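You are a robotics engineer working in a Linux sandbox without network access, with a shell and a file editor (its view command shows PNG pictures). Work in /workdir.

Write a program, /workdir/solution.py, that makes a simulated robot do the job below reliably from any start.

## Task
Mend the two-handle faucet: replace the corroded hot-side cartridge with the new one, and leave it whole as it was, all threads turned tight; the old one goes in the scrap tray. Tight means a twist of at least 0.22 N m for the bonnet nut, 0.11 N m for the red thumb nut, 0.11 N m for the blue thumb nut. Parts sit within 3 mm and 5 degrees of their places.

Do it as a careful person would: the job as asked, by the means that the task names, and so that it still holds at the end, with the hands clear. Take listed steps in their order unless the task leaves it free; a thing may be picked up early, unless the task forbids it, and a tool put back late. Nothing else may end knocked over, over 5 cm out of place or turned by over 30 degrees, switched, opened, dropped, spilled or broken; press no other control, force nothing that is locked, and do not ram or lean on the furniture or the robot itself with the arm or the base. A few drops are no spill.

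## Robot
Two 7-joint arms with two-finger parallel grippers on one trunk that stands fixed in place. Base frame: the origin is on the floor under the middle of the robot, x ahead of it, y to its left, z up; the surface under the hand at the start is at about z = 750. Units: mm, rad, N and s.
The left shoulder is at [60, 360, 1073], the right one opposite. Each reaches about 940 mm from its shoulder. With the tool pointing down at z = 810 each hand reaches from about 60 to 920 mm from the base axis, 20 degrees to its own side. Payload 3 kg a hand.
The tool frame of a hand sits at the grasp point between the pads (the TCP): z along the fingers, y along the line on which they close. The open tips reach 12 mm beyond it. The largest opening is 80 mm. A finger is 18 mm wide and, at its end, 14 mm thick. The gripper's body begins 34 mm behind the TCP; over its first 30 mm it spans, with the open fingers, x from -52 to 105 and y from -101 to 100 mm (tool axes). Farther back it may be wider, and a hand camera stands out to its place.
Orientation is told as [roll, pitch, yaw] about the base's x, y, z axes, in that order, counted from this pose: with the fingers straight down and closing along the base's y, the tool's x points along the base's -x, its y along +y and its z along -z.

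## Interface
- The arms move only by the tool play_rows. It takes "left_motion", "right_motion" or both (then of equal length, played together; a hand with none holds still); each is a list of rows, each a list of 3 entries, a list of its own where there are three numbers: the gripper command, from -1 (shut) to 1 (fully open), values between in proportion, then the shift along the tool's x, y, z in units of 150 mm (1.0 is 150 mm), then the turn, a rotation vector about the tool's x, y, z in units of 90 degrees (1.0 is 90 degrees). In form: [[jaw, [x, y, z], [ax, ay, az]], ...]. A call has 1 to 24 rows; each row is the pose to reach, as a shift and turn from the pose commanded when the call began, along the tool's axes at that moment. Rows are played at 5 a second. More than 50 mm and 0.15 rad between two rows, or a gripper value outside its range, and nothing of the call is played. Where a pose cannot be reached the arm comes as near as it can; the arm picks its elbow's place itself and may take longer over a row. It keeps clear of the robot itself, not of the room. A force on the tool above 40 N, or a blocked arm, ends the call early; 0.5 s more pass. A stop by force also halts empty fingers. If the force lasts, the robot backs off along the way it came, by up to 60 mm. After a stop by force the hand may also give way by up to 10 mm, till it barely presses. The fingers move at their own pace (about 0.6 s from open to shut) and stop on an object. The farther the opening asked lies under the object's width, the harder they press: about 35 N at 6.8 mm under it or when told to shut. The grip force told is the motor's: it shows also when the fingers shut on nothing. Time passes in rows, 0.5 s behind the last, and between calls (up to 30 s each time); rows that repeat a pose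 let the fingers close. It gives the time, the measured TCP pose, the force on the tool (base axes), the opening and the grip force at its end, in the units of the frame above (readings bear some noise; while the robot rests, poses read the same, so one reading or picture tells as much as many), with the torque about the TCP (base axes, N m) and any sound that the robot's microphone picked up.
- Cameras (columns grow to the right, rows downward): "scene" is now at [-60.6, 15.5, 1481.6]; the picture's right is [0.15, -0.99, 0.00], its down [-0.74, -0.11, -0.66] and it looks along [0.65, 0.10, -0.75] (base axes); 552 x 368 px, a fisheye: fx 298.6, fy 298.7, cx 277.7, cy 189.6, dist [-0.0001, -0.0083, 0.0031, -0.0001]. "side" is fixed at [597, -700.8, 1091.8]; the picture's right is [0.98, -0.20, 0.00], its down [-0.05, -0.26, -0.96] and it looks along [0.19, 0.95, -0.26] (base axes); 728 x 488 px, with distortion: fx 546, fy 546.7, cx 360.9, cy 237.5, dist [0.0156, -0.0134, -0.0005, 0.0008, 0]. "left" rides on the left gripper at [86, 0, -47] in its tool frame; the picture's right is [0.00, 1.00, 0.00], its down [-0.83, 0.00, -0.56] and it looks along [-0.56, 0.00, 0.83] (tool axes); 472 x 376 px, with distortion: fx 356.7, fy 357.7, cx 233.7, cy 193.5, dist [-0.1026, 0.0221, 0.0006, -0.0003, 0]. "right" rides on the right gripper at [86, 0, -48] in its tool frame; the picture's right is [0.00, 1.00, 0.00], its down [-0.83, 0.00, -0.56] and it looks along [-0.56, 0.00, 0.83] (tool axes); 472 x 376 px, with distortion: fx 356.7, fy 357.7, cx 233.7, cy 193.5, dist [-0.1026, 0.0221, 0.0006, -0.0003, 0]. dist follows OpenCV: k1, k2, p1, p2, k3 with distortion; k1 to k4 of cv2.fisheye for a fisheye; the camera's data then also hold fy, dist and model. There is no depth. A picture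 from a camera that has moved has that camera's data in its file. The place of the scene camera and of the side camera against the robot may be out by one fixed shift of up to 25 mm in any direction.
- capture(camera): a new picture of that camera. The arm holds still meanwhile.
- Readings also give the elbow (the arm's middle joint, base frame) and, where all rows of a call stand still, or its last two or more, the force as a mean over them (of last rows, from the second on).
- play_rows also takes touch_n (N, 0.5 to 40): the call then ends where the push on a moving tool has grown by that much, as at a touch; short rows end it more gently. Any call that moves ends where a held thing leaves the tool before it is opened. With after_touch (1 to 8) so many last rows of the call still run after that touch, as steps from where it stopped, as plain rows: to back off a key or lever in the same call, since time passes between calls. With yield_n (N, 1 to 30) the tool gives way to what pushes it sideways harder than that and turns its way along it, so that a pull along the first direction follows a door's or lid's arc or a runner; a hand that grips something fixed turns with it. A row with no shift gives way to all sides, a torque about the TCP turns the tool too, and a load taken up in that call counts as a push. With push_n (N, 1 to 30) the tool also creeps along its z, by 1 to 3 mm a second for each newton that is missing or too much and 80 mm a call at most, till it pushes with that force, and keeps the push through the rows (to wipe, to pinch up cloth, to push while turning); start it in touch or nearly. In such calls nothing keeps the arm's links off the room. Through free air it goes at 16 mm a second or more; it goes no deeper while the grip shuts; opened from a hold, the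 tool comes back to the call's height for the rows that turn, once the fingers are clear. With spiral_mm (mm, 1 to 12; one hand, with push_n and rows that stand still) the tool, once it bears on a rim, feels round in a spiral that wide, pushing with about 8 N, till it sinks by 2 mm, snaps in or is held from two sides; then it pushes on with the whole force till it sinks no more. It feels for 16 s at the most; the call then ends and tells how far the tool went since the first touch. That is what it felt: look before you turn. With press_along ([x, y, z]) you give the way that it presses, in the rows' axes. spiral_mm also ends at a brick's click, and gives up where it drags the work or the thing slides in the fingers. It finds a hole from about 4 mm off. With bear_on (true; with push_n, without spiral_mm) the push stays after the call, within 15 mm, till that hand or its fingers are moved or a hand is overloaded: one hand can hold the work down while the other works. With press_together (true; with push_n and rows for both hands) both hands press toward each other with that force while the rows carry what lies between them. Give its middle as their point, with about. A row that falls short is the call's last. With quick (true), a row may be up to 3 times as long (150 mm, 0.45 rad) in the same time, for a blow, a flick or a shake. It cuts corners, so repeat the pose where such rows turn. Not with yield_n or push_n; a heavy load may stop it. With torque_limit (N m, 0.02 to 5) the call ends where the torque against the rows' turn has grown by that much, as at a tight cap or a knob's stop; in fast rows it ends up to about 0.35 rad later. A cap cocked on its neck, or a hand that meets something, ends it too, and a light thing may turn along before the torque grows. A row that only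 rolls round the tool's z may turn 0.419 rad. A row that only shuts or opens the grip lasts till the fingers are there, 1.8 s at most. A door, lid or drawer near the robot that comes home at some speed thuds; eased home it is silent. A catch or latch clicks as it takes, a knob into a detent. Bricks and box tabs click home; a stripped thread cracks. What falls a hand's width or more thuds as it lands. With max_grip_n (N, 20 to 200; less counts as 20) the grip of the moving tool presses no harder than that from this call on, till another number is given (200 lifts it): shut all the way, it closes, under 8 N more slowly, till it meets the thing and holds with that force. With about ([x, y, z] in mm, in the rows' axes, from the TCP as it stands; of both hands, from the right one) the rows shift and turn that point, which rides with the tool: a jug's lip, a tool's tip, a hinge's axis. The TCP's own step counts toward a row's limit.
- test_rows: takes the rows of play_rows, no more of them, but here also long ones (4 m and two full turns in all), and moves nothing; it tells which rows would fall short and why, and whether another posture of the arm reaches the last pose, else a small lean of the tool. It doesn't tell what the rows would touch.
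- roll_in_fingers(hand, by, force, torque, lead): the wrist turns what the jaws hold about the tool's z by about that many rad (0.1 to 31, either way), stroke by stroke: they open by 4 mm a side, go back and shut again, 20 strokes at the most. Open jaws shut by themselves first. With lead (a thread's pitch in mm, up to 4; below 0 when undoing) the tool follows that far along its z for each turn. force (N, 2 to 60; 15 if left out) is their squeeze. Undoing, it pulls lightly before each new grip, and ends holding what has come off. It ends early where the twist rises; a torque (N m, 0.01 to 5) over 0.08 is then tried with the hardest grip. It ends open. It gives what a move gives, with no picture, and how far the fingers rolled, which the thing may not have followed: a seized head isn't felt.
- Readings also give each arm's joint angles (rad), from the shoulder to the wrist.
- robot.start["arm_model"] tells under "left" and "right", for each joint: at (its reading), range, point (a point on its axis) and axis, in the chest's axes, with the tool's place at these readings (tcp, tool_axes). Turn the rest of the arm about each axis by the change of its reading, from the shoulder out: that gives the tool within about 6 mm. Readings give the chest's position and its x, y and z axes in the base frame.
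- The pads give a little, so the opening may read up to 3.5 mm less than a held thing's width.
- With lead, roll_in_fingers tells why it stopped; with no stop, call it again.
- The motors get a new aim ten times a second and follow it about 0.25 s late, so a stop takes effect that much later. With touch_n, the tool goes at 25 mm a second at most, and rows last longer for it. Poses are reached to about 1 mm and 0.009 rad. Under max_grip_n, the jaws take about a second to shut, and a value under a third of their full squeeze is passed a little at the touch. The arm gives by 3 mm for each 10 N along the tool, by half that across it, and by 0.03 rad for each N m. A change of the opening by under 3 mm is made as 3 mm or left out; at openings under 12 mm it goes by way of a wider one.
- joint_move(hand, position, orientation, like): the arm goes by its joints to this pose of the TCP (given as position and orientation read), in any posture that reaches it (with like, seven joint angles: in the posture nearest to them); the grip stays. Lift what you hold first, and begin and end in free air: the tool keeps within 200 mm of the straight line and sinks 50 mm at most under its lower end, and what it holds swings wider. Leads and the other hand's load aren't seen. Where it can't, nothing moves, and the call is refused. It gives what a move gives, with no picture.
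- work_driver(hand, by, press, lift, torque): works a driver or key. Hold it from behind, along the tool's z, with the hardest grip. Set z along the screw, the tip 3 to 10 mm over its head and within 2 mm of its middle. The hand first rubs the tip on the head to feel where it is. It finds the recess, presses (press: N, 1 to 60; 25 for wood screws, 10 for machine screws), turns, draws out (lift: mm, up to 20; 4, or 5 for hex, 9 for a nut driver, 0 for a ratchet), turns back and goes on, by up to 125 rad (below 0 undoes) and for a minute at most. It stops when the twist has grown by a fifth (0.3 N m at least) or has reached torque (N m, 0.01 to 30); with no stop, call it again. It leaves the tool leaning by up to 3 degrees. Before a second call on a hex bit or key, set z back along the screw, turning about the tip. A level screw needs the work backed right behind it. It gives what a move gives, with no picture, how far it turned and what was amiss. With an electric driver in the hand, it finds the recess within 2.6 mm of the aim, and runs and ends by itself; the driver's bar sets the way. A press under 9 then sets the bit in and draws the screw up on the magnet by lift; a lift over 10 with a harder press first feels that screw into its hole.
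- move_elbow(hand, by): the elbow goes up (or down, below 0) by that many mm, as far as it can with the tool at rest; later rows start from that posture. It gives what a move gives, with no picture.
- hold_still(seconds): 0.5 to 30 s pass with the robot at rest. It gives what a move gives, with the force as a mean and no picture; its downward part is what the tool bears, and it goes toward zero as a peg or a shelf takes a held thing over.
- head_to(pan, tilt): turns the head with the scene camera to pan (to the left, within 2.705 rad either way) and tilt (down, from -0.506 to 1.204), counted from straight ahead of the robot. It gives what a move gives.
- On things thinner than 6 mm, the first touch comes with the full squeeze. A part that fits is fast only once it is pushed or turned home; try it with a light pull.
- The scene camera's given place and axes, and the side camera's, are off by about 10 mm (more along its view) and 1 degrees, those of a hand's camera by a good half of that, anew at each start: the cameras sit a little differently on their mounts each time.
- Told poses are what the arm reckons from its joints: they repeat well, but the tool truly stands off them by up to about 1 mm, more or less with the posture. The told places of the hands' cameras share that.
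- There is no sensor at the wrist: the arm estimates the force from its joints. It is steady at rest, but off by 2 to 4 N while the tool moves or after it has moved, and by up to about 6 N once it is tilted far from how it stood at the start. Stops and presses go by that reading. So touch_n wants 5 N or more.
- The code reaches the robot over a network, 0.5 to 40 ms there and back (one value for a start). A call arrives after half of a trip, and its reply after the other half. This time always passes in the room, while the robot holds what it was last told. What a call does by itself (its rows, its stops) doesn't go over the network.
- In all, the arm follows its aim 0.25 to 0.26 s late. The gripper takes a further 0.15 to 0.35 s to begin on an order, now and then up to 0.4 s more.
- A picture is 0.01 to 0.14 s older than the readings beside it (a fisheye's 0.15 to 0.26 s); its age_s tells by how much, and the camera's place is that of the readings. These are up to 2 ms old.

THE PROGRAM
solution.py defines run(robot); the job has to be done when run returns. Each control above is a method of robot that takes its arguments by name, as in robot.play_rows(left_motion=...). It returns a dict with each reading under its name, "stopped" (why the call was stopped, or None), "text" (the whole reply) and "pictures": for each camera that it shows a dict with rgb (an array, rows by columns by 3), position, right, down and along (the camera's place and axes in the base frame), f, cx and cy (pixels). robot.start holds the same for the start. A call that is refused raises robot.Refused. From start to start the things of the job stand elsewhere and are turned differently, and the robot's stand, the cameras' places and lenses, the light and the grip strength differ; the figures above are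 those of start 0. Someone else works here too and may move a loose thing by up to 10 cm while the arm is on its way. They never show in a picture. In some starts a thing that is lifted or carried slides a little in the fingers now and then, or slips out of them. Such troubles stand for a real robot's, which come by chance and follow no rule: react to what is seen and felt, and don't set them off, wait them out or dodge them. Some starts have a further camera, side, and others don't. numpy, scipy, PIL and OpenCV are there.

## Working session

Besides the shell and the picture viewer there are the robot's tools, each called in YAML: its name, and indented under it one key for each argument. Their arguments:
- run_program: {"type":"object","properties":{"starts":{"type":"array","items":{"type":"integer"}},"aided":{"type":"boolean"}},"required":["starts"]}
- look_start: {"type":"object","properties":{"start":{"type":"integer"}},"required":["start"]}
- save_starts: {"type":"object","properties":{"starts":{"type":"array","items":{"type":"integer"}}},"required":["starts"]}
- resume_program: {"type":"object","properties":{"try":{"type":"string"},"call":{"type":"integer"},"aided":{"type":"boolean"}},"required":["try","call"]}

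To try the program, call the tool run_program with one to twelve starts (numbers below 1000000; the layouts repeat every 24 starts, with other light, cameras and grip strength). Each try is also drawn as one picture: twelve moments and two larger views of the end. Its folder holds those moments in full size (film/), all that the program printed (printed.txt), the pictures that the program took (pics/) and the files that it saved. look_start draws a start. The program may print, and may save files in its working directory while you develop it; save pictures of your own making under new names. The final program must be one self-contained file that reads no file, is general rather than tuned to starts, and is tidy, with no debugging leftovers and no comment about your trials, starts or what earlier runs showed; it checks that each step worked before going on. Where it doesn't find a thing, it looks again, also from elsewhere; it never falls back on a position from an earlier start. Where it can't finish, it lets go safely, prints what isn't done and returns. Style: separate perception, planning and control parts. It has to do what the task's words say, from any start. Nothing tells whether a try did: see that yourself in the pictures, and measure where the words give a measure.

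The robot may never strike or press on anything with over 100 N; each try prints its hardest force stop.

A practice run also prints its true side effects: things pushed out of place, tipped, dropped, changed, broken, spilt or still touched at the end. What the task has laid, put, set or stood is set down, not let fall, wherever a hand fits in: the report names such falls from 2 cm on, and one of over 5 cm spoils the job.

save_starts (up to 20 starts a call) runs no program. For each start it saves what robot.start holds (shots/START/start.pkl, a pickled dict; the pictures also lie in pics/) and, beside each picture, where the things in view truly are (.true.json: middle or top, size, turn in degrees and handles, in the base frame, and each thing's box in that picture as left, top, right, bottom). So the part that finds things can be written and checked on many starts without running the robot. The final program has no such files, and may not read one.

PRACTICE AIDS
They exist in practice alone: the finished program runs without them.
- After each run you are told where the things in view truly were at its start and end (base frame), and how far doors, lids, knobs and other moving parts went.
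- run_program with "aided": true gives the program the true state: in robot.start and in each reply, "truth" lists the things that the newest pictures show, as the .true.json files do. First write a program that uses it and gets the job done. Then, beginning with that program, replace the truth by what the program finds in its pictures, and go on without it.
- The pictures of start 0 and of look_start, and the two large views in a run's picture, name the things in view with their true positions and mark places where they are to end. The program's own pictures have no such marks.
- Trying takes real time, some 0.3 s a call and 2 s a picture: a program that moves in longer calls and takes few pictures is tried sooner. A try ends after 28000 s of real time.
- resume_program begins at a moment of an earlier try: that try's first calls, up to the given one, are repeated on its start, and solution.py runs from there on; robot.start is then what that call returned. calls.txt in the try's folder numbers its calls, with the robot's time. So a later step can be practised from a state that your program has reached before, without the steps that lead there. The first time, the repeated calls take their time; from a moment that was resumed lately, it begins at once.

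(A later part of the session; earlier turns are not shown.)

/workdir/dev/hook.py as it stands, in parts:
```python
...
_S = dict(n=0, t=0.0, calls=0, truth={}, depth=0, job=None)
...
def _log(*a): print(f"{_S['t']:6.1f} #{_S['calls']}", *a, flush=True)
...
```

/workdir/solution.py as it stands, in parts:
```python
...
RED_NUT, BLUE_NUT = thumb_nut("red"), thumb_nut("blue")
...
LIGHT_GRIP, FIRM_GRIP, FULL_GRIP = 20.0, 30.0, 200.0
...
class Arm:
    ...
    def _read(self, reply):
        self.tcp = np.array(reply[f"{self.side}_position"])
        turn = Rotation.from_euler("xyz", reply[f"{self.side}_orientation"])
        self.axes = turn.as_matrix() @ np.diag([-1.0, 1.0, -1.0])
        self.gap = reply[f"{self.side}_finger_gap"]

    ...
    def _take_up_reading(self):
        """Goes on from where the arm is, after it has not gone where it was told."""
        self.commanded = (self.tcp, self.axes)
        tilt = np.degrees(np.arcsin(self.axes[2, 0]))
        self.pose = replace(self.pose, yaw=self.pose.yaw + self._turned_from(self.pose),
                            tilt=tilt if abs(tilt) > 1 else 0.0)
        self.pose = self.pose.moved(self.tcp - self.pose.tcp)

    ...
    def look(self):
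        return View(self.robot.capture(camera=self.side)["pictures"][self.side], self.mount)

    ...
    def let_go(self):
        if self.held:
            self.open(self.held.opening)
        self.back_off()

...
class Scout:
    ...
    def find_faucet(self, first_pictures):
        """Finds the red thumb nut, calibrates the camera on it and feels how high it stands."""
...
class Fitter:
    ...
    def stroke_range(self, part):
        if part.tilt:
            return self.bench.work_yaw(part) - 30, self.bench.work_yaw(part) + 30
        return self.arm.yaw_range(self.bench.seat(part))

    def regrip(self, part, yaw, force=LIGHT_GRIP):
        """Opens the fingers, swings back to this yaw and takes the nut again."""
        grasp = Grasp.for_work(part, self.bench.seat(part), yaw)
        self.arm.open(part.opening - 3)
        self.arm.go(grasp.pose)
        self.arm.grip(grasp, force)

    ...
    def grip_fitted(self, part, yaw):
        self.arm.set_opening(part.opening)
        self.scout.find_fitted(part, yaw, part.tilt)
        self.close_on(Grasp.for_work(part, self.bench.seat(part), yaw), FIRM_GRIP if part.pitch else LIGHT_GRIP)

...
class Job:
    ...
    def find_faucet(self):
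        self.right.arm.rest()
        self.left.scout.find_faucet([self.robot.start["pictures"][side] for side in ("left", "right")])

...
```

```bash
cd /workdir; sed -n 985,1330p solution.py
```

```text
    def facing(self, point, roll=0.0):
        """The yaw at which the wrist is rolled outward by that much."""
        return bearing(point - self.shoulder) + self.outward * roll

    def yaw_range(self, point, beyond=0.0):
        return sorted((self.facing(point, -180 - beyond), self.facing(point, 90 + beyond)))

    def overreach(self, point):
        return np.linalg.norm((point - self.shoulder)[:2]) - REACH

    def drawn_in(self, pose):
        """The pose, pulled toward the shoulder as far as it is out of reach."""
        wrist = pose.tcp - 210 * pose.axes[:, 2]
        return pose.moved(-max(self.overreach(wrist), 0) * heading(self.facing(wrist)))

    def reaches(self, pose):
        poses = self.bench.route(self.pose, pose, self.held, self.drawn_in)
        rows = self._rows(poses[::len(poses) // 23 + 1] + [pose])
        return "fall short" not in self.robot.test_rows(**rows)["text"]

    # ---- moves ----

    def _rows(self, poses):
        tcp, axes = self.commanded
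        rows, turn = [], np.zeros(3)
        for pose in poses:
            short_way = Rotation.from_matrix(axes.T @ pose.axes).as_rotvec() / (np.pi / 2)
            wraps = np.linalg.norm(short_way - turn) > 2
            turn = short_way * (1 - 4 / np.linalg.norm(short_way)) if wraps else short_way
            rows.append([self.jaw, ((pose.tcp - tcp) @ axes / 150).tolist(), turn.tolist()])
        return {f"{self.side}_motion": rows}

    def _play(self, poses, **options):
        """Plays the poses as rows. Gives False if a touch has ended them."""
        for first in range(0, len(poses), 24):
            some, start, (tcp, _) = poses[first:first + 24], self.pose, self.commanded
            reply = self.robot.play_rows(**self._rows(some), **options)
            self._read(reply)
            self.pose, self.commanded = some[-1], (some[-1].tcp, some[-1].axes)
            stopped = reply["stopped"] or ""
            if "touch_n" in options and "as much as was asked" in stopped:
                way = self.pose.tcp - tcp
                self.pose = self.pose.moved((np.clip((self.tcp - tcp) @ way / (way @ way), 0, 1) - 1) * way)
                self.commanded = (self.pose.tcp, self.pose.axes)
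                self._check_hold()
                return False
            if stopped or "out of reach" in reply["text"]:
                self.pose = min([start, *some], key=lambda pose: np.linalg.norm(pose.tcp - self.tcp)
                                + abs(self._turned_from(pose)))
                self._take_up_reading()
                self._check_hold(stopped)
                raise Trouble(stopped or f"the {self.side} arm cannot reach that far")
            self._check_hold()
            if self.jaw > -1:
                self.trim(0.25)
        return True

    def go(self, pose, step=25.0):
        self._play(path(self.pose, pose, step))

    def travel(self, pose):
        self._play(self.bench.route(self.pose, pose, self.held, self.drawn_in))

    def back_off(self):
        """Takes the empty hand straight up, over everything."""
        rise = self.bench.headroom(self.pose, None)
        if rise > 1:
            self.go(self.pose.moved(rise * UP), step=20)

    def rest(self):
        """Takes the hand up and back, out of the way."""
        self.back_off()
        self.go(Pose(np.array([430.0, 460.0 * self.outward, self.bench.table + 340]), 0.0), step=35)

    def trim(self, share=1.0):
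        """In free air: makes up, in the following moves, for how far the hand stands off its aim."""
        tcp, axes = self.commanded
        turn = Rotation.from_matrix(axes.T @ self.axes).as_rotvec()
        self.commanded = (tcp + share * (self.tcp - tcp), axes @ Rotation.from_rotvec(0.25 * turn).as_matrix())

    def feel(self, z, force=TOUCH):
        """Goes slowly down to z. Gives False if it meets something on the way."""
        return self._play(path(self.pose, self.pose.at(z), 2.5), touch_n=force)

    def sink(self, z, beyond=0.0):
        """Goes down till it bears, to `beyond` under z at most. Gives how far over z it has come to rest."""
        for force in (TOUCH, TOUCH + 2, TOUCH + 2):
            before = self.point[2]
            if self.feel(z - beyond, force) or self.point[2] < z + 1.5 or self.point[2] > before - 1:
                break
        rest = self.point[2]
        if rest > self.pose.point[2] + 2:
            self.go(self.pose.at(rest))
        return rest - z

    def drag(self, start, end):
        """Bears with the shut fingertips on what lies under the start, and draws it toward the end."""
        self.set_opening(0)
        self.travel(start.moved(10 * UP))
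        if not self.feel(start.point[2] - 12):
            self.go(self.pose.moved(-2 * UP))
            self.go(end.at(self.pose.point[2]), step=3)
        self.back_off()

    def spiral_in(self):
        """Presses the held part down and feels round for the hole."""
        reply = self.robot.play_rows(**{f"{self.side}_motion": [[self.jaw, [0, 0, 0], [0, 0, 0]]] * 3},
                                     push_n=8, spiral_mm=4, press_along=(-UP @ self.axes).tolist())
        self._read(reply)
        self._take_up_reading()
        self._check_hold(reply["stopped"] or "")

    # ---- the fingers ----

    def set_opening(self, width):
        """The fingers go to this opening during the next move."""
        self.held = None
        self.jaw = float(np.clip(width / 40 - 1, -1, 1))

    def open(self, width):
        self.set_opening(width)
        self._play([self.pose])

    def let_go(self):
        if self.held:
            self.open(self.held.opening)
        self.back_off()

    def grip(self, grasp, force=LIGHT_GRIP):
        """Shuts the fingers on the part; from then on the hand works about the part's foot."""
        self.jaw = -1.0
        for _ in range(2):
            self._play([self.pose], max_grip_n=force)
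            if grasp.fits(self.gap):
                break
        else:
            self.open(grasp.opening)
            raise Trouble(f"the {grasp.part.name} is not between the fingers")
        offset = (grasp.pose.point - self.tcp) @ self.pose.axes
        offset[1] = grasp.pose.offset[1]
        self.pose = self.pose.by(offset)
        self.held = grasp.closed(self.pose, self.gap)

    def _check_hold(self, stopped=""):
        held = self.held
        if held and ("left the tool" in stopped or self.gap < 0.4 * held.width):
            if not self.bench.on_faucet(held.part):
                self.bench.lies[held.part] = Lie.upright(held.part.shape, self.bench.floor_under(self.tcp))
                self.bench.astray.add(held.part)
            self.open(held.opening)
            raise Trouble(f"the {held.part.name} has slipped out of the fingers")

    def pulls_free(self):
        """Whether the held part follows a light pull upward."""
        start = self.pose
        for _ in range(2):
            before = self.tcp[2]
            self.go(self.pose.moved(3.0 * UP))
            if self.tcp[2] - before < 1.6:
                self.go(start)
                return False
        return True

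    def turn(self, yaw, pitch):
        """Turns the held nut to this yaw, following its thread."""
        self.go(replace(self.pose.moved(pitch * (yaw - self.pose.yaw) / 360 * UP), yaw=yaw))

    def stroke(self, yaw, pitch):
        """Turns the held nut to this yaw. Gives False if the pads slip round it instead.

        While the pads slip from one flat of the nut to the next, the opening swells and shrinks.
        """
        start = self.pose.yaw
        gaps = []
        for angle in np.arange(4.0, 5.0 + 360 / self.held.part.flats, 7.5):
            self.turn(start + np.sign(yaw - start) * angle, pitch)
            gaps.append(self.gap)
        slips = np.ptp(gaps) > 0.013 * self.held.width and np.diff(gaps).max() > 0
        if not slips:
            self.turn(yaw, pitch)
        return not slips


# ======================================================================================
# Looking about: perception with the arm's help
# ======================================================================================

ATTEMPTS = 8
FOUND, SURE = 0.45, 0.52            # the edge support of a shape that is found, and of one beyond doubt
VIEW_HEIGHT = FAUCET_HEIGHT + 27    # the hand's least height over the table for a picture


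class Scout:
    """Takes an arm's camera to the things, and notes on the bench where they are."""

    def __init__(self, arm):
        self.arm, self.bench = arm, arm.bench
        self.calibrated = False

    # ---- views ----

    def view_of(self, target, yaw, tilt=0.0, higher=0.0):
        z = max(self.bench.table + VIEW_HEIGHT, target[2] + 65) + higher
        self.arm.travel(self.arm.drawn_in(viewpoint(target, yaw, tilt, z)))
        return self.arm.look()

    def views_around(self, place):
        """Wide views of the place and of what is around it."""
        for shift in ((0, 0, 0), (-90, 0, 0), (0, 100, 0), (0, -100, 0), (70, 0, 0)):
            yield self.view_of(place + shift, self.arm.facing(place), higher=70)

    def views_from_all_sides(self, place, higher=0.0):
        yaws = [self.arm.facing(place, roll) for roll in (80, 0, -85, -170)]
        yaws.sort(reverse=bool(self.arm.pose.yaw > np.mean(yaws)))
        return [self.view_of(place, yaw, higher=higher) for yaw in yaws]

    def match(self, shape, guess, span, yaw, tilt=0.0):
        """The foot of an upright shape near the guess, and its support, from a view right over it."""
        return best_match(self.view_of(guess + shape.height * UP, yaw, tilt), shape, guess, span)

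    # ---- calibration ----

    def calibrate(self, shape, foot, foot_height):
        """Calibrates the camera on an upright thing. `foot_height` is a function of its place."""
        arm, calibration = self.arm, Calibration(shape, foot)
        arm.set_opening(80)
        for roll, higher, aside in ((10, 52, 40), (10, 52, -40), (95, 52, 0), (95, 0, 0),
                                    (-85, 0, 0), (-85, 52, 0), (-170, 17, 0)):
            yaw = arm.facing(foot, roll)
            point = at_height(calibration.foot, self.bench.table + VIEW_HEIGHT + higher)
            arm.travel(Pose(point + aside * heading(yaw + 90), yaw))
            arm.mount = calibration.mount
            calibration.add(arm.look())
        if len(calibration.sightings) < 6 or calibration.finish(foot_height(calibration.foot)) > 1.2:
            raise Trouble(f"the views of the {arm.side} camera disagree")
        arm.mount, self.calibrated = calibration.mount, True
        return calibration.foot

    def feel_top(self, foot):
        """The height of the red thumb nut's top, felt with the shut fingers."""
        arm, top = self.arm, self.bench.table + FAUCET_HEIGHT
        arm.set_opening(0)
        arm.travel(Pose(at_height(foot, top + 26), arm.pose.yaw))
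        heights = []
        for _ in range(ATTEMPTS):
            if not arm.feel(top - 10):
                heights.append(arm.tcp[2] - SHUT_TIPS)
            arm.go(arm.pose.moved(6 * UP))
            if len(heights) > 1 and abs(heights[-1] - heights[-2]) < 0.7:
                arm.back_off()
                return np.mean(heights[-2:])
        raise Trouble("the top of the red thumb nut cannot be felt")

    # ---- the faucet and the vessels ----

    def find_faucet(self, first_pictures):
        """Finds the red thumb nut, calibrates the camera on it and feels how high it stands."""
        arm, bench = self.arm, self.bench

        def views():
            yield from (View(picture, np.zeros(6)) for picture in first_pictures)
            for y in (200.0, 0.0, 400.0):
                arm.travel(Pose(np.array([520.0, y, bench.table + 330]), 0.0))
                yield arm.look()

        def nut_level(foot):
            bench.table = self.feel_top(foot) - FAUCET_HEIGHT
            return bench.table + RED_NUT.level

        for view in views():
            foot = spot_thumb_nut(view, RED_NUT, bench.table)
            if foot is not None:
                bench.hot = self.calibrate(RED_NUT.standing, foot, nut_level)
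                return self.find_cold_side()
        raise Trouble("the red thumb nut is nowhere to be seen")

    def find_cold_side(self):
        bench = self.bench
        for view in self.views_around(bench.hot + 0.6 * HANDLES_APART * heading(-90)):
            blue = spot_thumb_nut(view, BLUE_NUT, bench.table)
            if blue is not None and abs(np.hypot(*(blue - bench.hot)[:2]) - HANDLES_APART) < 8:
                bench.cold = bench.hot + HANDLES_APART * heading(bearing(blue - bench.hot))
                return
        raise Trouble("the cold side is nowhere to be seen")

    def find_fitted(self, part, yaw, tilt):
        """Finds a side of the faucet anew, by its topmost part, from where the hand will work."""
        bench = self.bench
        seat = bench.seat(part)
        wide = (best_match(view, part.fitted, seat, 120) for view in self.views_around(seat))
        for guess, support in chain([(seat, 1.0)], wide):
            if support > FOUND:
                foot, support = self.match(part.fitted, guess, 8, yaw, tilt)
            if support > FOUND:
                break
        else:
            raise Trouble(f"the {part.name} is not to be seen on the faucet")
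        if part is BLUE_NUT:
            bench.cold = foot
        else:
            bench.hot = foot
            if np.linalg.norm(foot - seat) > 8:
                self.find_cold_side()

    def find_turn(self, part):
        """How the topmost part on the hot side is turned: a corner's bearing from the faucet's length."""
        bench = self.bench
        self.arm.set_opening(part.opening)
        self.find_fitted(part, bench.work_yaw(part), part.tilt)
        foot = bench.seat(part)
        view = self.view_of(foot + part.shape.height * UP, bench.work_yaw(part), part.tilt)
        return spot_corner(view, part, foot) - bench.along

    def find_vessel(self, vessel, guess):
        """Notes where the vessel is, and gives the middle of its floor."""
        bench = self.bench
        for view in self.views_around(guess):
            middle, yaw, whole = spot_vessel(view, vessel, bench.table)
            if middle is not None and not whole:
                view = self.view_of(middle, self.arm.pose.yaw, higher=70)
                middle, yaw, whole = spot_vessel(view, vessel, bench.table)
            if whole:
                bench.vessels[vessel] = Block(middle, middle[2], 0, yaw, (vessel.side / 2,) * 2)
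                return middle
        raise Trouble(f"the {vessel.name} is nowhere to be seen")

    # ---- the loose parts ----

    def locate(self, part, yaw=None, tilt=0.0):
        """Finds a loose part anew: with one look if it stands where it stood, or else by a search."""
        bench, lie = self.bench, self.bench.lies[part]
        foot, support = None, 0.0
        stood = part not in bench.astray and lie.stands
        bench.astray.add(part)
        if stood:
            yaw = self.arm.facing(lie.middle) if yaw is None else yaw
            foot, support = self.match(part.standing, lie.foot, 15, yaw, tilt)
        bench.lies[part] = Lie.upright(part.shape, foot) if support > FOUND else bench.settled(self.search(part))
        bench.astray.remove(part)

    def search(self, part):
        """The lie of a part that may lie anyhow. It looks where the part was, then farther off."""
        bench, allowed = self.bench, partial(self.bench.could_lie, part)
        best = (None, FOUND)
        for place in bench.search_places(bench.lies[part].middle):
            lie, _ = best_lie(self.views_from_all_sides(place, higher=50), part, bench.patches(place), allowed)
```

```bash
cd /workdir; sed -n 1330,1699p solution.py
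```

```text
            lie, _ = best_lie(self.views_from_all_sides(place, higher=50), part, bench.patches(place), allowed)
            if lie:
                floor = at_height(lie.middle, lie.points[:, 2].min())
                closer = best_lie(self.views_from_all_sides(lie.middle), part, [floor], allowed)
                best = max(best, closer, key=lambda pair: pair[1])
            if best[1] > SURE:
                break
        if not best[0]:
            raise Trouble(f"the {part.name} is nowhere to be seen")
        return best[0]

    def take_stock(self, part):
        """After a mishap with the part: looks whether it has fallen onto its place, and where the others are."""
        bench = self.bench
        if part in bench.astray:
            self.arm.set_opening(80)
            bench.slack[part] = part.thread
            if self.match(part.standing, bench.seat(part), 4, bench.work_yaw(part), part.tilt)[1] > SURE:
                bench.note_fitted(part)
            for other in [other for other in bench.lies if other is not part]:
                self.locate(other)


# ======================================================================================
# Handling the parts
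# ======================================================================================

class Fitter:
    """Does the handwork with one arm."""

    def __init__(self, arm):
        self.arm, self.bench, self.scout = arm, arm.bench, Scout(arm)

    # ---- picking up and setting down ----

    def close_on(self, grasp, force=LIGHT_GRIP):
        """Goes down round the part and grips it."""
        arm, bench, part, goal = self.arm, self.bench, grasp.part, grasp.pose
        top = max(grasp.lie(goal).points[:, 2].max(), bench.table + COVER.shape.height)
        bench.tried.append(goal)
        arm.set_opening(grasp.opening)
        arm.travel(goal.moved((top + 4 - goal.hand(grasp.opening)[:, 2].min()) * UP))
        arm.trim()
        if part in bench.lies:
            bench.astray.add(part)
        if arm.sink(goal.point[2]) > 2:
            raise Trouble(f"something is in the way of the fingers at the {part.name}")
        arm.grip(grasp, force)
        bench.note_taken(part)

    def first_possible(self, grasps):
        untried = islice(filter(self.bench.is_untried, grasps), 60)
        return next((grasp for grasp in untried if self.arm.reaches(grasp.pose)), None)

    def work_grasp(self, part):
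        """The work grasp for a loose part, or None if it does not stand, or stands badly."""
        lie = self.bench.lies[part]
        yaws = self.arm.yaw_range(lie.foot)
        return self.first_possible(self.bench.work_grasps(part, lie.foot, *yaws)) if lie.stands else None

    def take_as_it_lies(self, part):
        """Grips the part anyhow. If it lies hemmed in, it is drawn out instead, for the next attempt."""
        arm, bench = self.arm, self.bench
        yaws = arm.yaw_range(bench.lies[part].middle, beyond=20)
        grasp = self.first_possible(bench.any_grasps(part, *yaws))
        if not grasp:
            bench.astray.add(part)
            drag = next((drag for drag in bench.drags(part, *yaws) if arm.reaches(drag[0])), None)
            if drag:
                arm.drag(*drag)
            raise Trouble(f"the fingers could not get round the {part.name}")
        self.close_on(grasp)

    def stand_ready(self, part):
        """Sees to it that a loose part stands upright with room around it. Gives its work grasp."""
        for _ in range(ATTEMPTS):
            self.arm.set_opening(part.opening)
            grasp = None if part in self.bench.astray else self.work_grasp(part)
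            self.scout.locate(part, *((grasp.pose.yaw, grasp.pose.tilt) if grasp else ()))
            grasp = self.work_grasp(part)
            if grasp:
                return grasp
            self.take_as_it_lies(part)
            self.park()
            self.bench.astray.add(part)
        raise Trouble(f"the {part.name} does not stand up")

    def pick_up(self, part):
        """Takes a loose part in its work grasp, after a last look from close by."""
        arm, bench = self.arm, self.bench
        pose = self.stand_ready(part).pose
        bench.tried.append(pose)
        arm.travel(pose.moved((part.shape.height + 38 - part.grip) * UP))
        foot, support = best_match(arm.look(), part.standing, pose.point, 6)
        if support < 0.8 * FOUND:
            bench.astray.add(part)
            raise Trouble(f"the {part.name} is no longer in its place")
        self.close_on(Grasp.for_work(part, foot, pose.yaw))

    def set_down(self, poses):
        """Lowers the held part at the first of these poses where it finds a floor, and lets go."""
        arm, bench, held = self.arm, self.bench, self.arm.held
        for pose in islice(filter(arm.reaches, poses), ATTEMPTS):
            arm.travel(pose)
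            early = arm.sink(pose.point[2], beyond=12)
            lie = held.lie(pose)
            if -10 < early < SLIDE:
                bench.note_set_down(held.part, lie, doubtful=abs(early) > 3)
                return arm.let_go()
            bench.blocked.append(Block(lie.middle, bench.table + max(early, 10), 10))
        raise Trouble(f"there is no place for the {held.part.name}")

    def park(self):
        self.set_down(self.bench.parking(self.arm.held))

    def withdraw(self):
        """Sets down what the hand holds, and takes the hand out of the way."""
        held = self.arm.held
        if held and not self.bench.on_faucet(held.part):
            self.park()
            self.bench.astray.add(held.part)
        self.arm.let_go()
        self.arm.rest()

    # ---- threads ----

    def stroke_range(self, part):
        if part.tilt:
            return self.bench.work_yaw(part) - 30, self.bench.work_yaw(part) + 30
        return self.arm.yaw_range(self.bench.seat(part))

    def regrip(self, part, yaw, force=LIGHT_GRIP):
        """Opens the fingers, swings back to this yaw and takes the nut again."""
        grasp = Grasp.for_work(part, self.bench.seat(part), yaw)
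        self.arm.open(part.opening - 3)
        self.arm.go(grasp.pose)
        self.arm.grip(grasp, force)

    def unscrew(self, part):
        """Turns the held nut off its thread."""
        arm, slack = self.arm, self.bench.slack
        low, high = self.stroke_range(part)
        follows = False
        for _ in range(int((part.turns + 2) * 360 / (high - low))):
            start = arm.pose.yaw
            if follows:
                arm.turn(high, part.pitch)
            else:
                follows = arm.stroke(high, part.pitch)
            slack[part] = min(slack[part] + follows * part.pitch * (high - start) / 360, part.thread)
            if slack[part] > part.thread - 0.05 * part.pitch and arm.pulls_free():
                return
            self.regrip(part, low, LIGHT_GRIP if follows else FULL_GRIP)
        raise Trouble(f"the {part.name} does not come off")

    def screw_on(self, part):
        """Turns the held nut down its thread, until the fingers slip round it on its seat."""
        arm, slack, force = self.arm, self.bench.slack, LIGHT_GRIP
        low, high = self.stroke_range(part)
        arm.go(arm.pose.moved(-0.7 * UP))
        for _ in range(int((part.turns + 2) * 360 / (high - low))):
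            start = arm.pose.yaw
            if arm.stroke(low, part.pitch):
                slack[part] = max(slack[part] - part.pitch * (start - low) / 360, 0.0)
            elif slack[part] < 0.4 * part.pitch:
                slack[part] = 0.0
                return
            elif force == LIGHT_GRIP:
                force = FIRM_GRIP
            else:
                raise Trouble(f"the {part.name} jams on its thread")
            self.regrip(part, high, force)
        raise Trouble(f"the {part.name} does not take on its thread")

    def tighten(self, part):
        """Turns the nut on until a firm grip slips over its corners, which takes well over the twist asked."""
        yaw, flat = np.mean(self.stroke_range(part)), 360 / part.flats
        for _ in range(2 * ATTEMPTS):
            self.regrip(part, yaw + flat, FIRM_GRIP)
            if not self.arm.stroke(yaw - flat, 0.0):
                return self.arm.turn(yaw - flat, 0.0)
        raise Trouble(f"the {part.name} does not get tight")

    # ---- at the faucet ----

    def grip_fitted(self, part, yaw):
        self.arm.set_opening(part.opening)
        self.scout.find_fitted(part, yaw, part.tilt)
        self.close_on(Grasp.for_work(part, self.bench.seat(part), yaw), FIRM_GRIP if part.pitch else LIGHT_GRIP)

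    def insert(self, part, yaw):
        """Lowers the held part over the stem, or into the socket, until it is home."""
        arm, bench = self.arm, self.bench
        bench.slack[part] = part.thread
        seat = bench.seat(part)
        arm.travel(replace(arm.pose, point=seat, yaw=yaw))
        for z in bench.narrows():
            if z > seat[2] and arm.feel(z + 4):
                arm.trim()
        early = arm.sink(seat[2], beyond=5)
        for _ in range(2):
            if early > 1.5:
                arm.spiral_in()
                early = arm.sink(seat[2], beyond=5)
        if not -2.5 < early <= 1.5:
            raise Trouble(f"the {part.name} does not go home")
        bench.note_fitted(part)

    def lift_off(self, part):
        """Takes the part off the faucet, if it is on it, and parks it."""
        bench = self.bench
        self.scout.take_stock(part)
        if bench.on_faucet(part):
            self.grip_fitted(part, self.stroke_range(part)[0] if part is RED_NUT else bench.work_yaw(part))
            if part.pitch:
                self.unscrew(part)
            elif not self.arm.pulls_free():
                raise Trouble(f"the {part.name} is stuck")
            bench.stack.remove(part)
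            self.park()

    def take_off(self, part):
        self.lift_off(part)
        self.stand_ready(part)

    def put_on(self, part):
        """Fits the part. If an earlier attempt has left it on the faucet, it begins by taking it off."""
        bench = self.bench
        self.lift_off(part)
        yaw = self.stroke_range(part)[1] if part is RED_NUT else bench.work_yaw(part)
        self.arm.set_opening(part.opening)
        self.scout.find_fitted(bench.stack[-1], yaw, part.tilt)
        self.pick_up(part)
        if part is HANDLE:      # it is carried without a turn, as far as the spout leaves room for the camera
            yaw = np.clip(self.arm.pose.yaw, yaw - 45, yaw + 45)
        self.insert(part, yaw)
        if part.pitch:
            self.screw_on(part)
            self.tighten(part)
        self.arm.let_go()
        self.scout.find_fitted(part, self.arm.pose.yaw, part.tilt)

    def turn_as_before(self, part, before):
        """Turns a fitted part round the stem until its flats stand as they stood."""
        yaw, period = self.bench.work_yaw(part), 360 / part.flats
        for _ in range(ATTEMPTS):
            off = (self.scout.find_turn(part) - before + period / 2) % period - period / 2
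            if abs(off) < 2.5:
                return
            self.close_on(Grasp.for_work(part, self.bench.seat(part), yaw + off))
            self.arm.turn(yaw, 0.0)
            self.arm.let_go()
        raise Trouble(f"the {part.name} does not turn to where it stood")

    def put_in(self, part, vessel, place):
        """Sets a loose part down in the middle of a vessel, which is looked for around the place."""
        arm, bench = self.arm, self.bench
        for _ in range(ATTEMPTS):
            arm.set_opening(80)
            place = self.scout.find_vessel(vessel, place)
            arm.set_opening(part.opening)
            self.scout.locate(part)
            if bench.lies_in(part, vessel):
                return
            self.take_as_it_lies(part)
            self.set_down(bench.places_in(vessel, arm.held))
        raise Trouble(f"the {part.name} does not stay in the {vessel.name}")


# ======================================================================================
# The job
# ======================================================================================

class Job:
    def __init__(self, robot):
        self.robot, self.bench = robot, Bench()
        self.left, self.right = (Fitter(Arm(robot, side, self.bench)) for side in ("left", "right"))
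        self.handle_turn = None

    def steps(self):
        off, on = (HANDLE, COVER, BONNET, OLD_CARTRIDGE), (NEW_CARTRIDGE, BONNET, COVER, HANDLE)
        return [
            ("find the faucet", self.find_faucet),
            ("find the new cartridge", self.find_new_cartridge),
            ("take off the red thumb nut", partial(self.left.take_off, RED_NUT)),
            ("note how the handle is turned", self.note_handle_turn),
            *((f"take off the {part.name}", partial(self.left.take_off, part)) for part in off),
            ("put the old cartridge in the scrap tray", self.scrap_old_cartridge),
            *((f"fit the {part.name}", partial(self.left.put_on, part)) for part in on),
            ("turn the handle as it was", self.restore_handle_turn),
            ("fit the red thumb nut", self.fit_red_nut),
            ("make sure that the blue thumb nut is tight", self.tighten_blue_nut),
        ]

    def find_faucet(self):
        self.right.arm.rest()
        self.left.scout.find_faucet([self.robot.start["pictures"][side] for side in ("left", "right")])

    def find_new_cartridge(self):
        floor = self.left.scout.find_vessel(DISH, self.bench.place(240, 0))
        self.bench.lies[NEW_CARTRIDGE] = Lie.upright(NEW_CARTRIDGE.shape, floor)
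        self.left.scout.locate(NEW_CARTRIDGE)

    def note_handle_turn(self):
        self.handle_turn = self.left.scout.find_turn(HANDLE)

    def restore_handle_turn(self):
        self.left.turn_as_before(HANDLE, self.handle_turn)

    def scrap_old_cartridge(self):
        """The left hand has stood the old cartridge on the table; the right hand takes it from there."""
        bench, left, right, part = self.bench, self.left, self.right, OLD_CARTRIDGE

        def out_of_reach():
            return bench.on_faucet(part) or right.arm.overreach(bench.lies[part].middle) > -15

        if not right.scout.calibrated or out_of_reach():
            left.take_off(part)
            if out_of_reach():
                left.pick_up(part)
                left.park()
                left.stand_ready(part)
        left.arm.rest()
        if not right.scout.calibrated:
            foot = bench.lies[part].foot
            bench.lies[part] = Lie.upright(part.shape, right.scout.calibrate(part.standing, foot, lambda _: foot[2]))
        right.put_in(part, TRAY, bench.place(-240, 30))
        right.arm.rest()
        bench.note_taken(part)

    def fit_red_nut(self):
        bench = self.bench
        self.left.put_on(RED_NUT)
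        if abs(self.left.scout.feel_top(bench.hot) - bench.table - FAUCET_HEIGHT) > 1.5:
            raise Trouble("the red thumb nut stands at another height than before")

    def tighten_blue_nut(self):
        fitter, other = (self.left, self.right) if self.bench.cold[1] > 0 else (self.right, self.left)
        other.arm.rest()
        fitter.grip_fitted(BLUE_NUT, np.mean(fitter.stroke_range(BLUE_NUT)))
        fitter.tighten(BLUE_NUT)
        fitter.arm.let_go()

    def clear_hands(self):
        self.left.withdraw()
        self.right.withdraw()

    def persist(self, name, step):
        """Does the step; after a mishap it clears the hands and begins it anew. Gives whether it has worked."""
        for attempt in range(ATTEMPTS):
            try:
                if attempt:
                    self.clear_hands()
                step()
                return True
            except (Trouble, self.robot.Refused) as trouble:
                print(f"While trying to {name}: {trouble}.")
        return False


def run(robot):
    job = Job(robot)
    steps = job.steps()
    while steps and job.persist(*steps[0]):
        steps.pop(0)
    job.persist("take the hands away", job.clear_hands)
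    if steps:
        print("Not done: " + "; ".join(name for name, _ in steps) + ".")
    else:
        print("The faucet is mended and the old cartridge is in the scrap tray.")
```

```bash
cd /workdir; for f in dev/exp6.py dev/exp7.py dev/exp8.py dev/exp5.py; do echo "=== $f"; cat $f; done; echo; grep -ln roll_in_fingers dev/*.py; echo; cat dev/hook.py | head -90; sed -n 935,985p solution.py
```

```text
=== dev/exp6.py

# ---- experiment: the fingers are opened once on the way, to practise the recovery ----
_SCEN = SCENARIOS
_travel = Arm.travel
_cnt = {}
def _drop_travel(self, pose):
    sc = _SCEN.get(round(self.robot.start['left_position'][0], 1), [])
    if self.held:
        name = self.held.part.name; _cnt[name] = _cnt.get(name, 0) + 1
        for n, nth, frac in sc:
            if n == name and nth == _cnt[name]:
                if isinstance(frac, tuple): pose, frac = replace(self.pose, point=at_height(self.bench.hot, 750) + (*frac, 0)), 1.0
                poses = self.bench.route(self.pose, pose, self.held, self.drawn_in)
                run = np.cumsum([0] + [np.hypot(*(a.point - b.point)[:2]) for a, b in zip(poses, poses[1:])])
                k = int(np.argmin(np.abs(run - frac * run[-1]) - 1e-6 * np.arange(len(run))))
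                self._play(poses[:k + 1])
                _log('DROP', name, self.point)
                for jaw in (self.held.width / 40 - 1 + 0.2, -1.0):
                    r = self.robot.play_rows(**{f"{self.side}_motion": [[jaw, [0, 0, 0], [0, 0, 0]]]})
                self._read(r); self._take_up_reading(); self._check_hold("left the tool")
    _travel(self, pose)
Arm.travel = _drop_travel
=== dev/exp7.py

# ---- experiment: askew handle, twist check ----
_trace(Scout, 'find_turn')
_insert = Fitter.insert
def _askew(self, part, yaw):
    if part is HANDLE:
        k = int(abs(self.arm.robot.start['left_position'][0]) * 10) % 6
        d = (16, -17, 8, -6, 18, -12)[k]; _log('ASKEW', d); yaw += d
    return _insert(self, part, yaw)
Fitter.insert = _askew
def _yaw_of(r, name):
    return [(t['name'][:8], t['yaw']) for t in r.get('truth') or [] if t['name'].startswith((name, 'two-h'))]
_tighten = Fitter.tighten
def _measured(self, part):
    _tighten(self, part)
    a = self.arm
    _log('GRIP', _S['last'][a.side + '_finger_force'], _yaw_of(_S['last'], part.name))
    for torque in (0.11, 0.14, 0.17, 0.20):
        self.regrip(part, np.mean(self.stroke_range(part)) + 60, FIRM_GRIP)
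        r = a.robot.roll_in_fingers(hand=a.side, by=1.2, force=30, torque=torque, lead=0.01)
        a.held = None; a.jaw = r[a.side + '_finger_gap'] / 40 - 1
        a._read(r); a._take_up_reading()
        _log('ROLL', part.name, torque, _yaw_of(r, part.name))
Fitter.tighten = _measured
_all = Job.steps
def _short(self):
    keep = ('find the faucet', 'find the new', 'take off the red', 'note how', 'take off the handle', 'fit the handle', 'turn the handle', 'fit the red', 'make sure')
    return [(n, f) for n, f in _all(self) if n.startswith(keep)]
Job.steps = _short
=== dev/exp8.py

# ---- experiment: the nut's angle through grips and slipping strokes ----
def _yaw_of(name):
    T = {t['name'][:6]: t['yaw'] for t in _S['last'].get('truth') or [] if 'yaw' in t}
    return f"{T.get(name[:6], 999) - T.get('two-ha', -90):.0f}"
def _measured(self, part):
    a = self.arm; _S['hush'] = True
    mid = np.mean(self.stroke_range(part))
    _log('FIRST', f"yaw={a.pose.yaw:.0f}", _yaw_of(part.name))
    for phase in (30, 60, 70, 80, 45):
        self.regrip(part, mid + phase, FIRM_GRIP)
        out = [f"grip@{a.pose.yaw:.0f}:{_yaw_of(part.name)}/{a.gap}"]
        for k in range(1, 15):
            a.turn(mid + phase - 7.5 * k, 0.0)
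            out.append(f"{_yaw_of(part.name)}/{a.gap}/{_S['last'][a.side + '_finger_force']:.0f}")
        a.open(part.opening - 3)
        _log('SERIES', ' '.join(out), 'open', _yaw_of(part.name))
Fitter.tighten = _measured
_all = Job.steps
def _short(self):
    keep = ('find the faucet', 'find the new', 'make sure')
    return [(n, f) for n, f in _all(self) if n.startswith(keep)]
Job.steps = _short
def _blue(self):
    f = self.right; f.arm.mount = np.zeros(6); b = self.bench
    self.left.arm.rest()
    b.cold = at_height(f.scout.calibrate(BLUE_NUT.standing, b.seat(BLUE_NUT), lambda _: b.table + BLUE_NUT.level), b.cold[2])
    _old_blue(self)
_old_blue = Job.tighten_blue_nut
Job.tighten_blue_nut = _blue
=== dev/exp5.py

# ---- experiment: postures and gap traces ----
def _exp_steps(self):
    _S['job'] = self
    f, arm, bench = self.left, self.left.arm, self.bench
    rng = np.random.default_rng(int(abs(self.robot.start['left_position'][0] * 1000)))
    def joints(): return np.round(_S['last']['left_joint angles'], 2).tolist()
    def trace(part, yaw, to, force, label):
        f.regrip(part, yaw, force); g = []
        for a in np.arange(3.75, 61, 3.75):
            arm.turn(yaw + np.sign(to) * a, 0.0); g.append(arm.gap)
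        _log('TRACE', label, g)
    def main():
        self.find_faucet()
        _S['hush'] = True
        f.grip_fitted(RED_NUT, 0.0)
        trace(RED_NUT, 0.0, -1, LIGHT_GRIP, 'light slip')
        trace(RED_NUT, 10.0, -1, FIRM_GRIP, 'firm slip')
        trace(RED_NUT, -50.0, 1, FULL_GRIP, 'full undo')
        trace(RED_NUT, -43.0, 1, LIGHT_GRIP, 'light follow')
        trace(RED_NUT, 17.0, -1, LIGHT_GRIP, 'light follow back')
        arm.let_go(); arm.set_opening(50)
        for k in range(5):
            place = np.array([637.0, bench.hot[1] + 238, 750]) if k == 0 else bench.place(rng.uniform(-150, 340), rng.uniform(-40, 200))
            arm.travel(Pose(at_height(place, 892.0), 90.0, 40.0)) if k == 0 else None
            _log('PLACE', place, joints())
            for higher in (50, 0):
                for roll in (90, 0, -90, -170):
                    t = _S['t']
                    try: arm.travel(arm.drawn_in(viewpoint(place, arm.facing(place, roll), 0.0, bench.table + VIEW_HEIGHT + higher)))
                    except Trouble as e: _log('trouble', e)
                    _log('  roll', roll, f"dt={_S['t']-t:.1f}", arm.tcp, joints(), np.array(_S['last']['left_elbow']))
            pose = Grasp.for_work(BONNET, at_height(place, 750), 90.0).pose
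            poses = bench.route(arm.pose, pose, None, arm.drawn_in)
            _log('  TEST', self.robot.test_rows(**arm._rows(poses[::len(poses) // 23 + 1] + [pose]))['text'][:600])
    return [('exp', main)]
Job.steps = _exp_steps
ATTEMPTS = 3

dev/e2.py
dev/e8.py
dev/exp7.py



# ---------------- development hook ----------------
import pickle as _pk, time as _time, traceback as _tb, functools as _ft, json as _json
np.set_printoptions(precision=1, suppress=True, linewidth=200)
_S = dict(n=0, t=0.0, calls=0, truth={}, depth=0, job=None)
_T0 = _time.time()
def _log(*a): print(f"{_S['t']:6.1f} #{_S['calls']}", *a, flush=True)
def _key(t): return t['name'] + ('' if t['name'] not in ('trim cover', 'faucet handle') else '*' if _cold(t) else '')
def _cold(t):
    b = _S['truth'].get('blue thumb nut')
    return b is not None and np.hypot(t['centre'][0] - b[0], t['centre'][1] - b[1]) < 8
_WATCH = ('two-handle', 'new cart', 'corroded', 'trim', 'faucet handle', 'bonnet', 'red th', 'blue th', 'scrap', 'spares')
def _truth(r, quiet=False):
    out = []
    for t in sorted(r.get('truth') or [], key=lambda t: not t['name'].startswith('blue')):
        if t['name'].startswith(_WATCH) and 'centre' in t:
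            v = (*t['centre'], t['yaw'], t.get('tilt') or 0); k = _key(t); o = _S['truth'].get(k)
            if o is None or max(abs(a - b) for a, b in zip(o, v)) >= 2:
                _S['truth'][k] = v; out.append(f"{k[:9]}({v[0]:.0f},{v[1]:.0f},{v[2]:.0f} y{v[3]:.0f} t{v[4]:.0f})")
    if out and not quiet: _log('   T', ' '.join(out))
class _Robot:
    def __init__(s, r): s._r = r; s.start = r.start; s.Refused = r.Refused; _truth(r.start)
    def __getattr__(s, name):
        f = getattr(s._r, name)
        def g(**k):
            r = f(**k); _S['calls'] += 1; _S['t'] = r.get('clock', _S['t']); _S['last'] = r if 'clock' in r and name != 'test_rows' else _S.get('last', r)
            ex = [l[:260] for l in r['text'].split('\n') if l and not l.startswith(('left_', 'right_', 'chest', 'head', 'clock', 'stops so far'))
                  and 'as much as was asked' not in l and 'joints allow' not in l and name not in ('capture', 'test_rows')]
            if ex: _log('   !', name, *ex)
            if name == 'capture':
                _S['n'] += 1; j = _S['job']; a = (j.left if k['camera'] == 'left' else j.right).arm
                _pk.dump(dict(pic=r['pictures'][k['camera']], mount=a.mount, tcp=a.tcp, axes=a.axes, gap=a.gap, held=a.held and a.held.part.name, truth=r.get('truth'), t=_S['t']), open(f"p{_S['n']:03d}.pkl", 'wb'))
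                _truth(r)
            elif _S['job'] and (_S['job'].left.arm.held or _S['job'].right.arm.held) and not _S.get('hush'): _truth(r)
            return r
        return g
def _fmt(x):
    if isinstance(x, (Part, Vessel)): return x.name
    if isinstance(x, Arm): return x.side[0].upper()
    if isinstance(x, (Fitter, Scout)): return x.arm.side[0].upper()
    if isinstance(x, Shape): return f"S{len(x.pieces)}{x.colour}"
    if isinstance(x, Lie): return f"Lie{x.middle}l{x.lean:.0f}b{bearing(x.axis):.0f}"
    if isinstance(x, Grasp): return f"G({x.part.name},{_fmt(x.pose)},w{x.width:.0f}/{x.opening:.0f})"
    if isinstance(x, (float, np.floating)): return f"{x:.2f}"
    if isinstance(x, tuple): return '(' + ','.join(map(_fmt, x)) + ')'
    if isinstance(x, Pose): return f"P{x.point}y{x.yaw:.0f}t{x.tilt:.0f}"
    if isinstance(x, (View, Calibration, Job, list, partial)) or hasattr(x, '__next__'): return ''
    return str(x)
def _trace(owner, name, extra=None, hush=False):
    f = getattr(owner, name) if not isinstance(owner, dict) else owner[name]
    @_ft.wraps(f)
    def g(*a, **k):
        old = _S.get('hush'); _S['hush'] = old or hush
        try: r = f(*a, **k)
        except Trouble as e: _log('  X', name, type(e).__name__, e); raise
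        finally: _S['hush'] = old
        _log('  ', name, ' '.join(map(_fmt, a)), '->', _fmt(r), extra(*a) if extra else '')
        if hush: _truth(_S['last'])
        return r
    if isinstance(owner, dict): owner[name] = g
    else: setattr(owner, name, g)
def _st(a):
    r = _S['last']; return f"pt={a.point} e={a.point-a.pose.point} gap={a.gap} F={np.array(r.get(a.side+'_ft_force', 0))}"
_trace(globals(), 'best_match', lambda *a: f"p{_S['n']}")
_trace(globals(), 'best_lie', lambda *a: f"p{_S['n']}")
_trace(globals(), 'spot_vessel')
_trace(Calibration, 'finish', lambda c, z: f"mount={c.mount[:3]} {np.degrees(c.mount[3:])} foot={c.foot}")
for _n in ('sink', 'pulls_free', 'spiral_in', 'stroke', 'drag'): _trace(Arm, _n, lambda a, *r: _st(a), hush=True)
for _n in ('close_on', 'insert'): _trace(Fitter, _n, lambda f, *r: _st(f.arm) + f" off={np.array(f.arm.pose.offset)}")
_trace(Fitter, 'set_down', lambda f, *r: _fmt(f.arm.pose))
_trace(Scout, 'feel_top')
_trace(Scout, 'search')
_steps = Job.steps
def _logged_steps(self):
    _S['job'] = self
    def wrap(n, f):
        def g(): _log('STEP', n, f"rt={_time.time()-_T0:.0f}"); f()
        return g
    return [(n, wrap(n, f)) for n, f in _steps(self)]
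Job.steps = _logged_steps
_run = run
def run(robot):
    try: _run(_Robot(robot))
    except Exception: _tb.print_exc(); print(_tb.format_exc())
    _log('END', f"rt={_time.time()-_T0:.0f}"); print(' ' * 2500)
# ======================================================================================

LIGHT_GRIP, FIRM_GRIP, FULL_GRIP = 20.0, 30.0, 200.0
TOUCH = 6.0
REACH = 785.0       # from the shoulder, with the fingers pointing down


class Arm:
    """One arm with its gripper and its camera."""

    def __init__(self, robot, side, bench):
        self.robot, self.side, self.bench = robot, side, bench
        self.outward = 1 if side == "left" else -1
        self.shoulder = np.array([60.0, 360.0 * self.outward, 1073.0])
        self.mount = np.zeros(6)
        self.held = None
        self.jaw = 1.0
        self.pose = Pose(np.zeros(3), 0.0)
        self._read(robot.start)
        self._take_up_reading()

    # ---- readings ----

    def _read(self, reply):
        self.tcp = np.array(reply[f"{self.side}_position"])
        turn = Rotation.from_euler("xyz", reply[f"{self.side}_orientation"])
        self.axes = turn.as_matrix() @ np.diag([-1.0, 1.0, -1.0])
        self.gap = reply[f"{self.side}_finger_gap"]

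    def _turned_from(self, pose):
        return (bearing(np.cross(self.axes[:, 1], UP)) - pose.yaw + 180) % 360 - 180

    def _take_up_reading(self):
        """Goes on from where the arm is, after it has not gone where it was told."""
        self.commanded = (self.tcp, self.axes)
        tilt = np.degrees(np.arcsin(self.axes[2, 0]))
        self.pose = replace(self.pose, yaw=self.pose.yaw + self._turned_from(self.pose),
                            tilt=tilt if abs(tilt) > 1 else 0.0)
        self.pose = self.pose.moved(self.tcp - self.pose.tcp)

    @property
    def point(self):
        """Where the pose's point really is."""
        return self.pose.point + self.tcp - self.pose.tcp

    def look(self):
        return View(self.robot.capture(camera=self.side)["pictures"][self.side], self.mount)

    # ---- reach ----

    def facing(self, point, roll=0.0):
```

```bash
cd /workdir; cat > dev/exp10.py <<'E'

# ---- experiment: twist of the red nut at the end of a finished try ----
def _rel(r, name):
    T = {t['name'][:6]: t['yaw'] for t in r.get('truth') or [] if 'yaw' in t}
    return T.get(name[:6]), T.get('two-ha')
def _probe_steps(self):
    _S['job'] = self
    f, a = self.left, self.left.arm
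    def main():
        f.scout.find_faucet([])
        _S['hush'] = True
        _log('BEFORE', _rel(_S['last'], 'red th'))
        yaw = np.mean(f.stroke_range(RED_NUT)) + 60
        f.grip_fitted(RED_NUT, yaw)
        _log('GRIPPED', _rel(_S['last'], 'red th'))
        for torque in (0.11, 0.14, 0.17, 0.20):
            f.regrip(RED_NUT, yaw, FIRM_GRIP)
            r = a.robot.roll_in_fingers(hand=a.side, by=1.2, force=30, torque=torque, lead=0.01)
            a.held = None; a.jaw = r[a.side + '_finger_gap'] / 40 - 1
            a._read(r); a._take_up_reading()
            a.look()
            _log('ROLL', torque, _rel(_S['last'], 'red th'), r['stopped'])
        a.let_go()
    return [('probe', main)]
Job.steps = _probe_steps
ATTEMPTS = 4
E
cat dev/final_039.py dev/hook.py dev/exp10.py > solution.py; python3 -m py_compile solution.py && echo ok; grep -n "^BONNET\|^RED_NUT" -A4 solution.py | head -30; grep -h "ROLL\|GRIP" runs/035*/printed.txt runs/036*/printed.txt 2>/dev/null | head -24
```

```text
ok
217:RED_NUT, BLUE_NUT = thumb_nut("red"), thumb_nut("blue")
218-OLD_CARTRIDGE, NEW_CARTRIDGE = cartridge("old cartridge", "green"), cartridge("new cartridge", "brass")
219-HANDLE, COVER, BONNET, SOCKET = handle(), trim_cover(), bonnet_nut(), socket()
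220-PARTS = (RED_NUT, BLUE_NUT, OLD_CARTRIDGE, NEW_CARTRIDGE, HANDLE, COVER, BONNET, SOCKET)
221-DISH = Vessel("spares dish", "blue", 100.0, 4.0, 14.0)
 271.6 #214 GRIP 25.4 [('two-hand', -90.0), ('red thum', 157.0)]
 286.5 #218 ROLL red thumb nut 0.11 [('two-hand', -90.0), ('red thum', 157.0)]
 300.5 #222 ROLL red thumb nut 0.14 [('two-hand', -90.0), ('red thum', 157.0)]
 314.9 #226 ROLL red thumb nut 0.17 [('two-hand', -90.0), ('red thum', 157.0)]
 329.3 #230 ROLL red thumb nut 0.2 [('two-hand', -90.0), ('red thum', 157.0)]
 360.0 #255 GRIP 24.6 [('two-hand', -91.0), ('blue thu', -103.0)]
 375.3 #259 ROLL blue thumb nut 0.11 [('two-hand', -91.0), ('blue thu', -103.0)]
 389.3 #263 ROLL blue thumb nut 0.14 [('two-hand', -91.0), ('blue thu', -103.0)]
 403.9 #267 ROLL blue thumb nut 0.17 [('two-hand', -91.0), ('blue thu', -103.0)]
 421.0 #271 ROLL blue thumb nut 0.2 [('two-hand', -91.0), ('blue thu', -104.0)]
 248.5 #199 GRIP 28.4 [('two-hand', -90.0), ('red thum', 158.0)]
 263.5 #203 ROLL red thumb nut 0.11 [('two-hand', -90.0), ('red thum', 158.0)]
 277.7 #207 ROLL red thumb nut 0.14 [('two-hand', -90.0), ('red thum', 158.0)]
 291.7 #211 ROLL red thumb nut 0.17 [('two-hand', -90.0), ('red thum', 157.0)]
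 305.8 #215 ROLL red thumb nut 0.2 [('two-hand', -90.0), ('red thum', 157.0)]
 337.5 #240 GRIP 26.4 [('two-hand', -89.0), ('blue thu', -101.0)]
 352.9 #244 ROLL blue thumb nut 0.11 [('two-hand', -89.0), ('blue thu', -96.0)]
 367.3 #248 ROLL blue thumb nut 0.14 [('two-hand', -89.0), ('blue thu', -90.0)]
 381.5 #252 ROLL blue thumb nut 0.17 [('two-hand', -89.0), ('blue thu', -91.0)]
 396.8 #256 ROLL blue thumb nut 0.2 [('two-hand', -89.0), ('blue thu', -97.0)]
 262.9 #205 GRIP 23.9 [('two-hand', -90.0), ('red thum', 68.0)]
 278.0 #209 ROLL red thumb nut 0.11 [('two-hand', -90.0), ('red thum', 69.0)]
 292.8 #213 ROLL red thumb nut 0.14 [('two-hand', -90.0), ('red thum', 69.0)]
 307.7 #217 ROLL red thumb nut 0.17 [('two-hand', -90.0), ('red thum', 69.0)]
```

resume_program:
  try: "040_start194"
  call: 664
  aided: true

```text
start 194: the program ran to its end; ended at 1024 s after 52 calls; force stops 0; side effects: none; picture: runs/041_start194/film.png
truly, at the start (base frame, mm): two-handle faucet middle [730.0, 60.0, 816.0], turned -90.0 degrees; new cartridge middle [771.0, 292.0, 790.0], turned -1.0 degrees; trim cover middle [773.0, 162.0, 818.0], turned -90.0 degrees; faucet handle middle [773.0, 162.0, 852.0], turned -90.0 degrees; trim cover middle [773.0, -42.0, 818.0], turned -90.0 degrees; faucet handle middle [773.0, -42.0, 852.0], turned -90.0 degrees; red thumb nut middle [773.0, 162.0, 874.0], turned -90.0 degrees; blue thumb nut middle [773.0, -42.0, 874.0], turned -90.0 degrees; scrap tray inside top [740.0, -180.0, 754.0], turned -90.0 degrees; scrap tray middle [740.0, -180.0, 761.0], turned -90.0 degrees; spares dish middle [771.0, 292.0, 757.0], turned -91.0 degrees
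truly, at the end (base frame, mm): two-handle faucet middle [730.0, 60.0, 816.0], turned -90.0 degrees; new cartridge middle [773.0, 161.0, 838.0], turned -1.0 degrees; trim cover middle [774.0, 162.0, 818.0], turned -90.0 degrees; faucet handle middle [774.0, 162.0, 852.0], turned -91.0 degrees; trim cover middle [773.0, -41.0, 818.0], turned -90.0 degrees; faucet handle middle [773.0, -41.0, 852.0], turned -90.0 degrees; red thumb nut middle [773.0, 162.0, 874.0], turned -160.0 degrees; blue thumb nut middle [773.0, -41.0, 874.0], turned -110.0 degrees; corroded hot-side cartridge middle [738.0, -180.0, 790.0], turned -91.0 degrees; scrap tray inside top [740.0, -180.0, 754.0], turned -90.0 degrees
truly, parts that move: brown carton back bottom flap turns from 90 (shut) to 0 (open) degrees: 0 at the start, 0 to 0 on the way, 0 at the end; brown carton front bottom flap turns from 90 (shut) to 0 (open) degrees: 0 at the start, 0 to 0 on the way, 0 at the end; brown carton left bottom flap turns from 90 (shut) to 0 (open) degrees: 0 at the start, 0 to 0 on the way, 0 at the end
```

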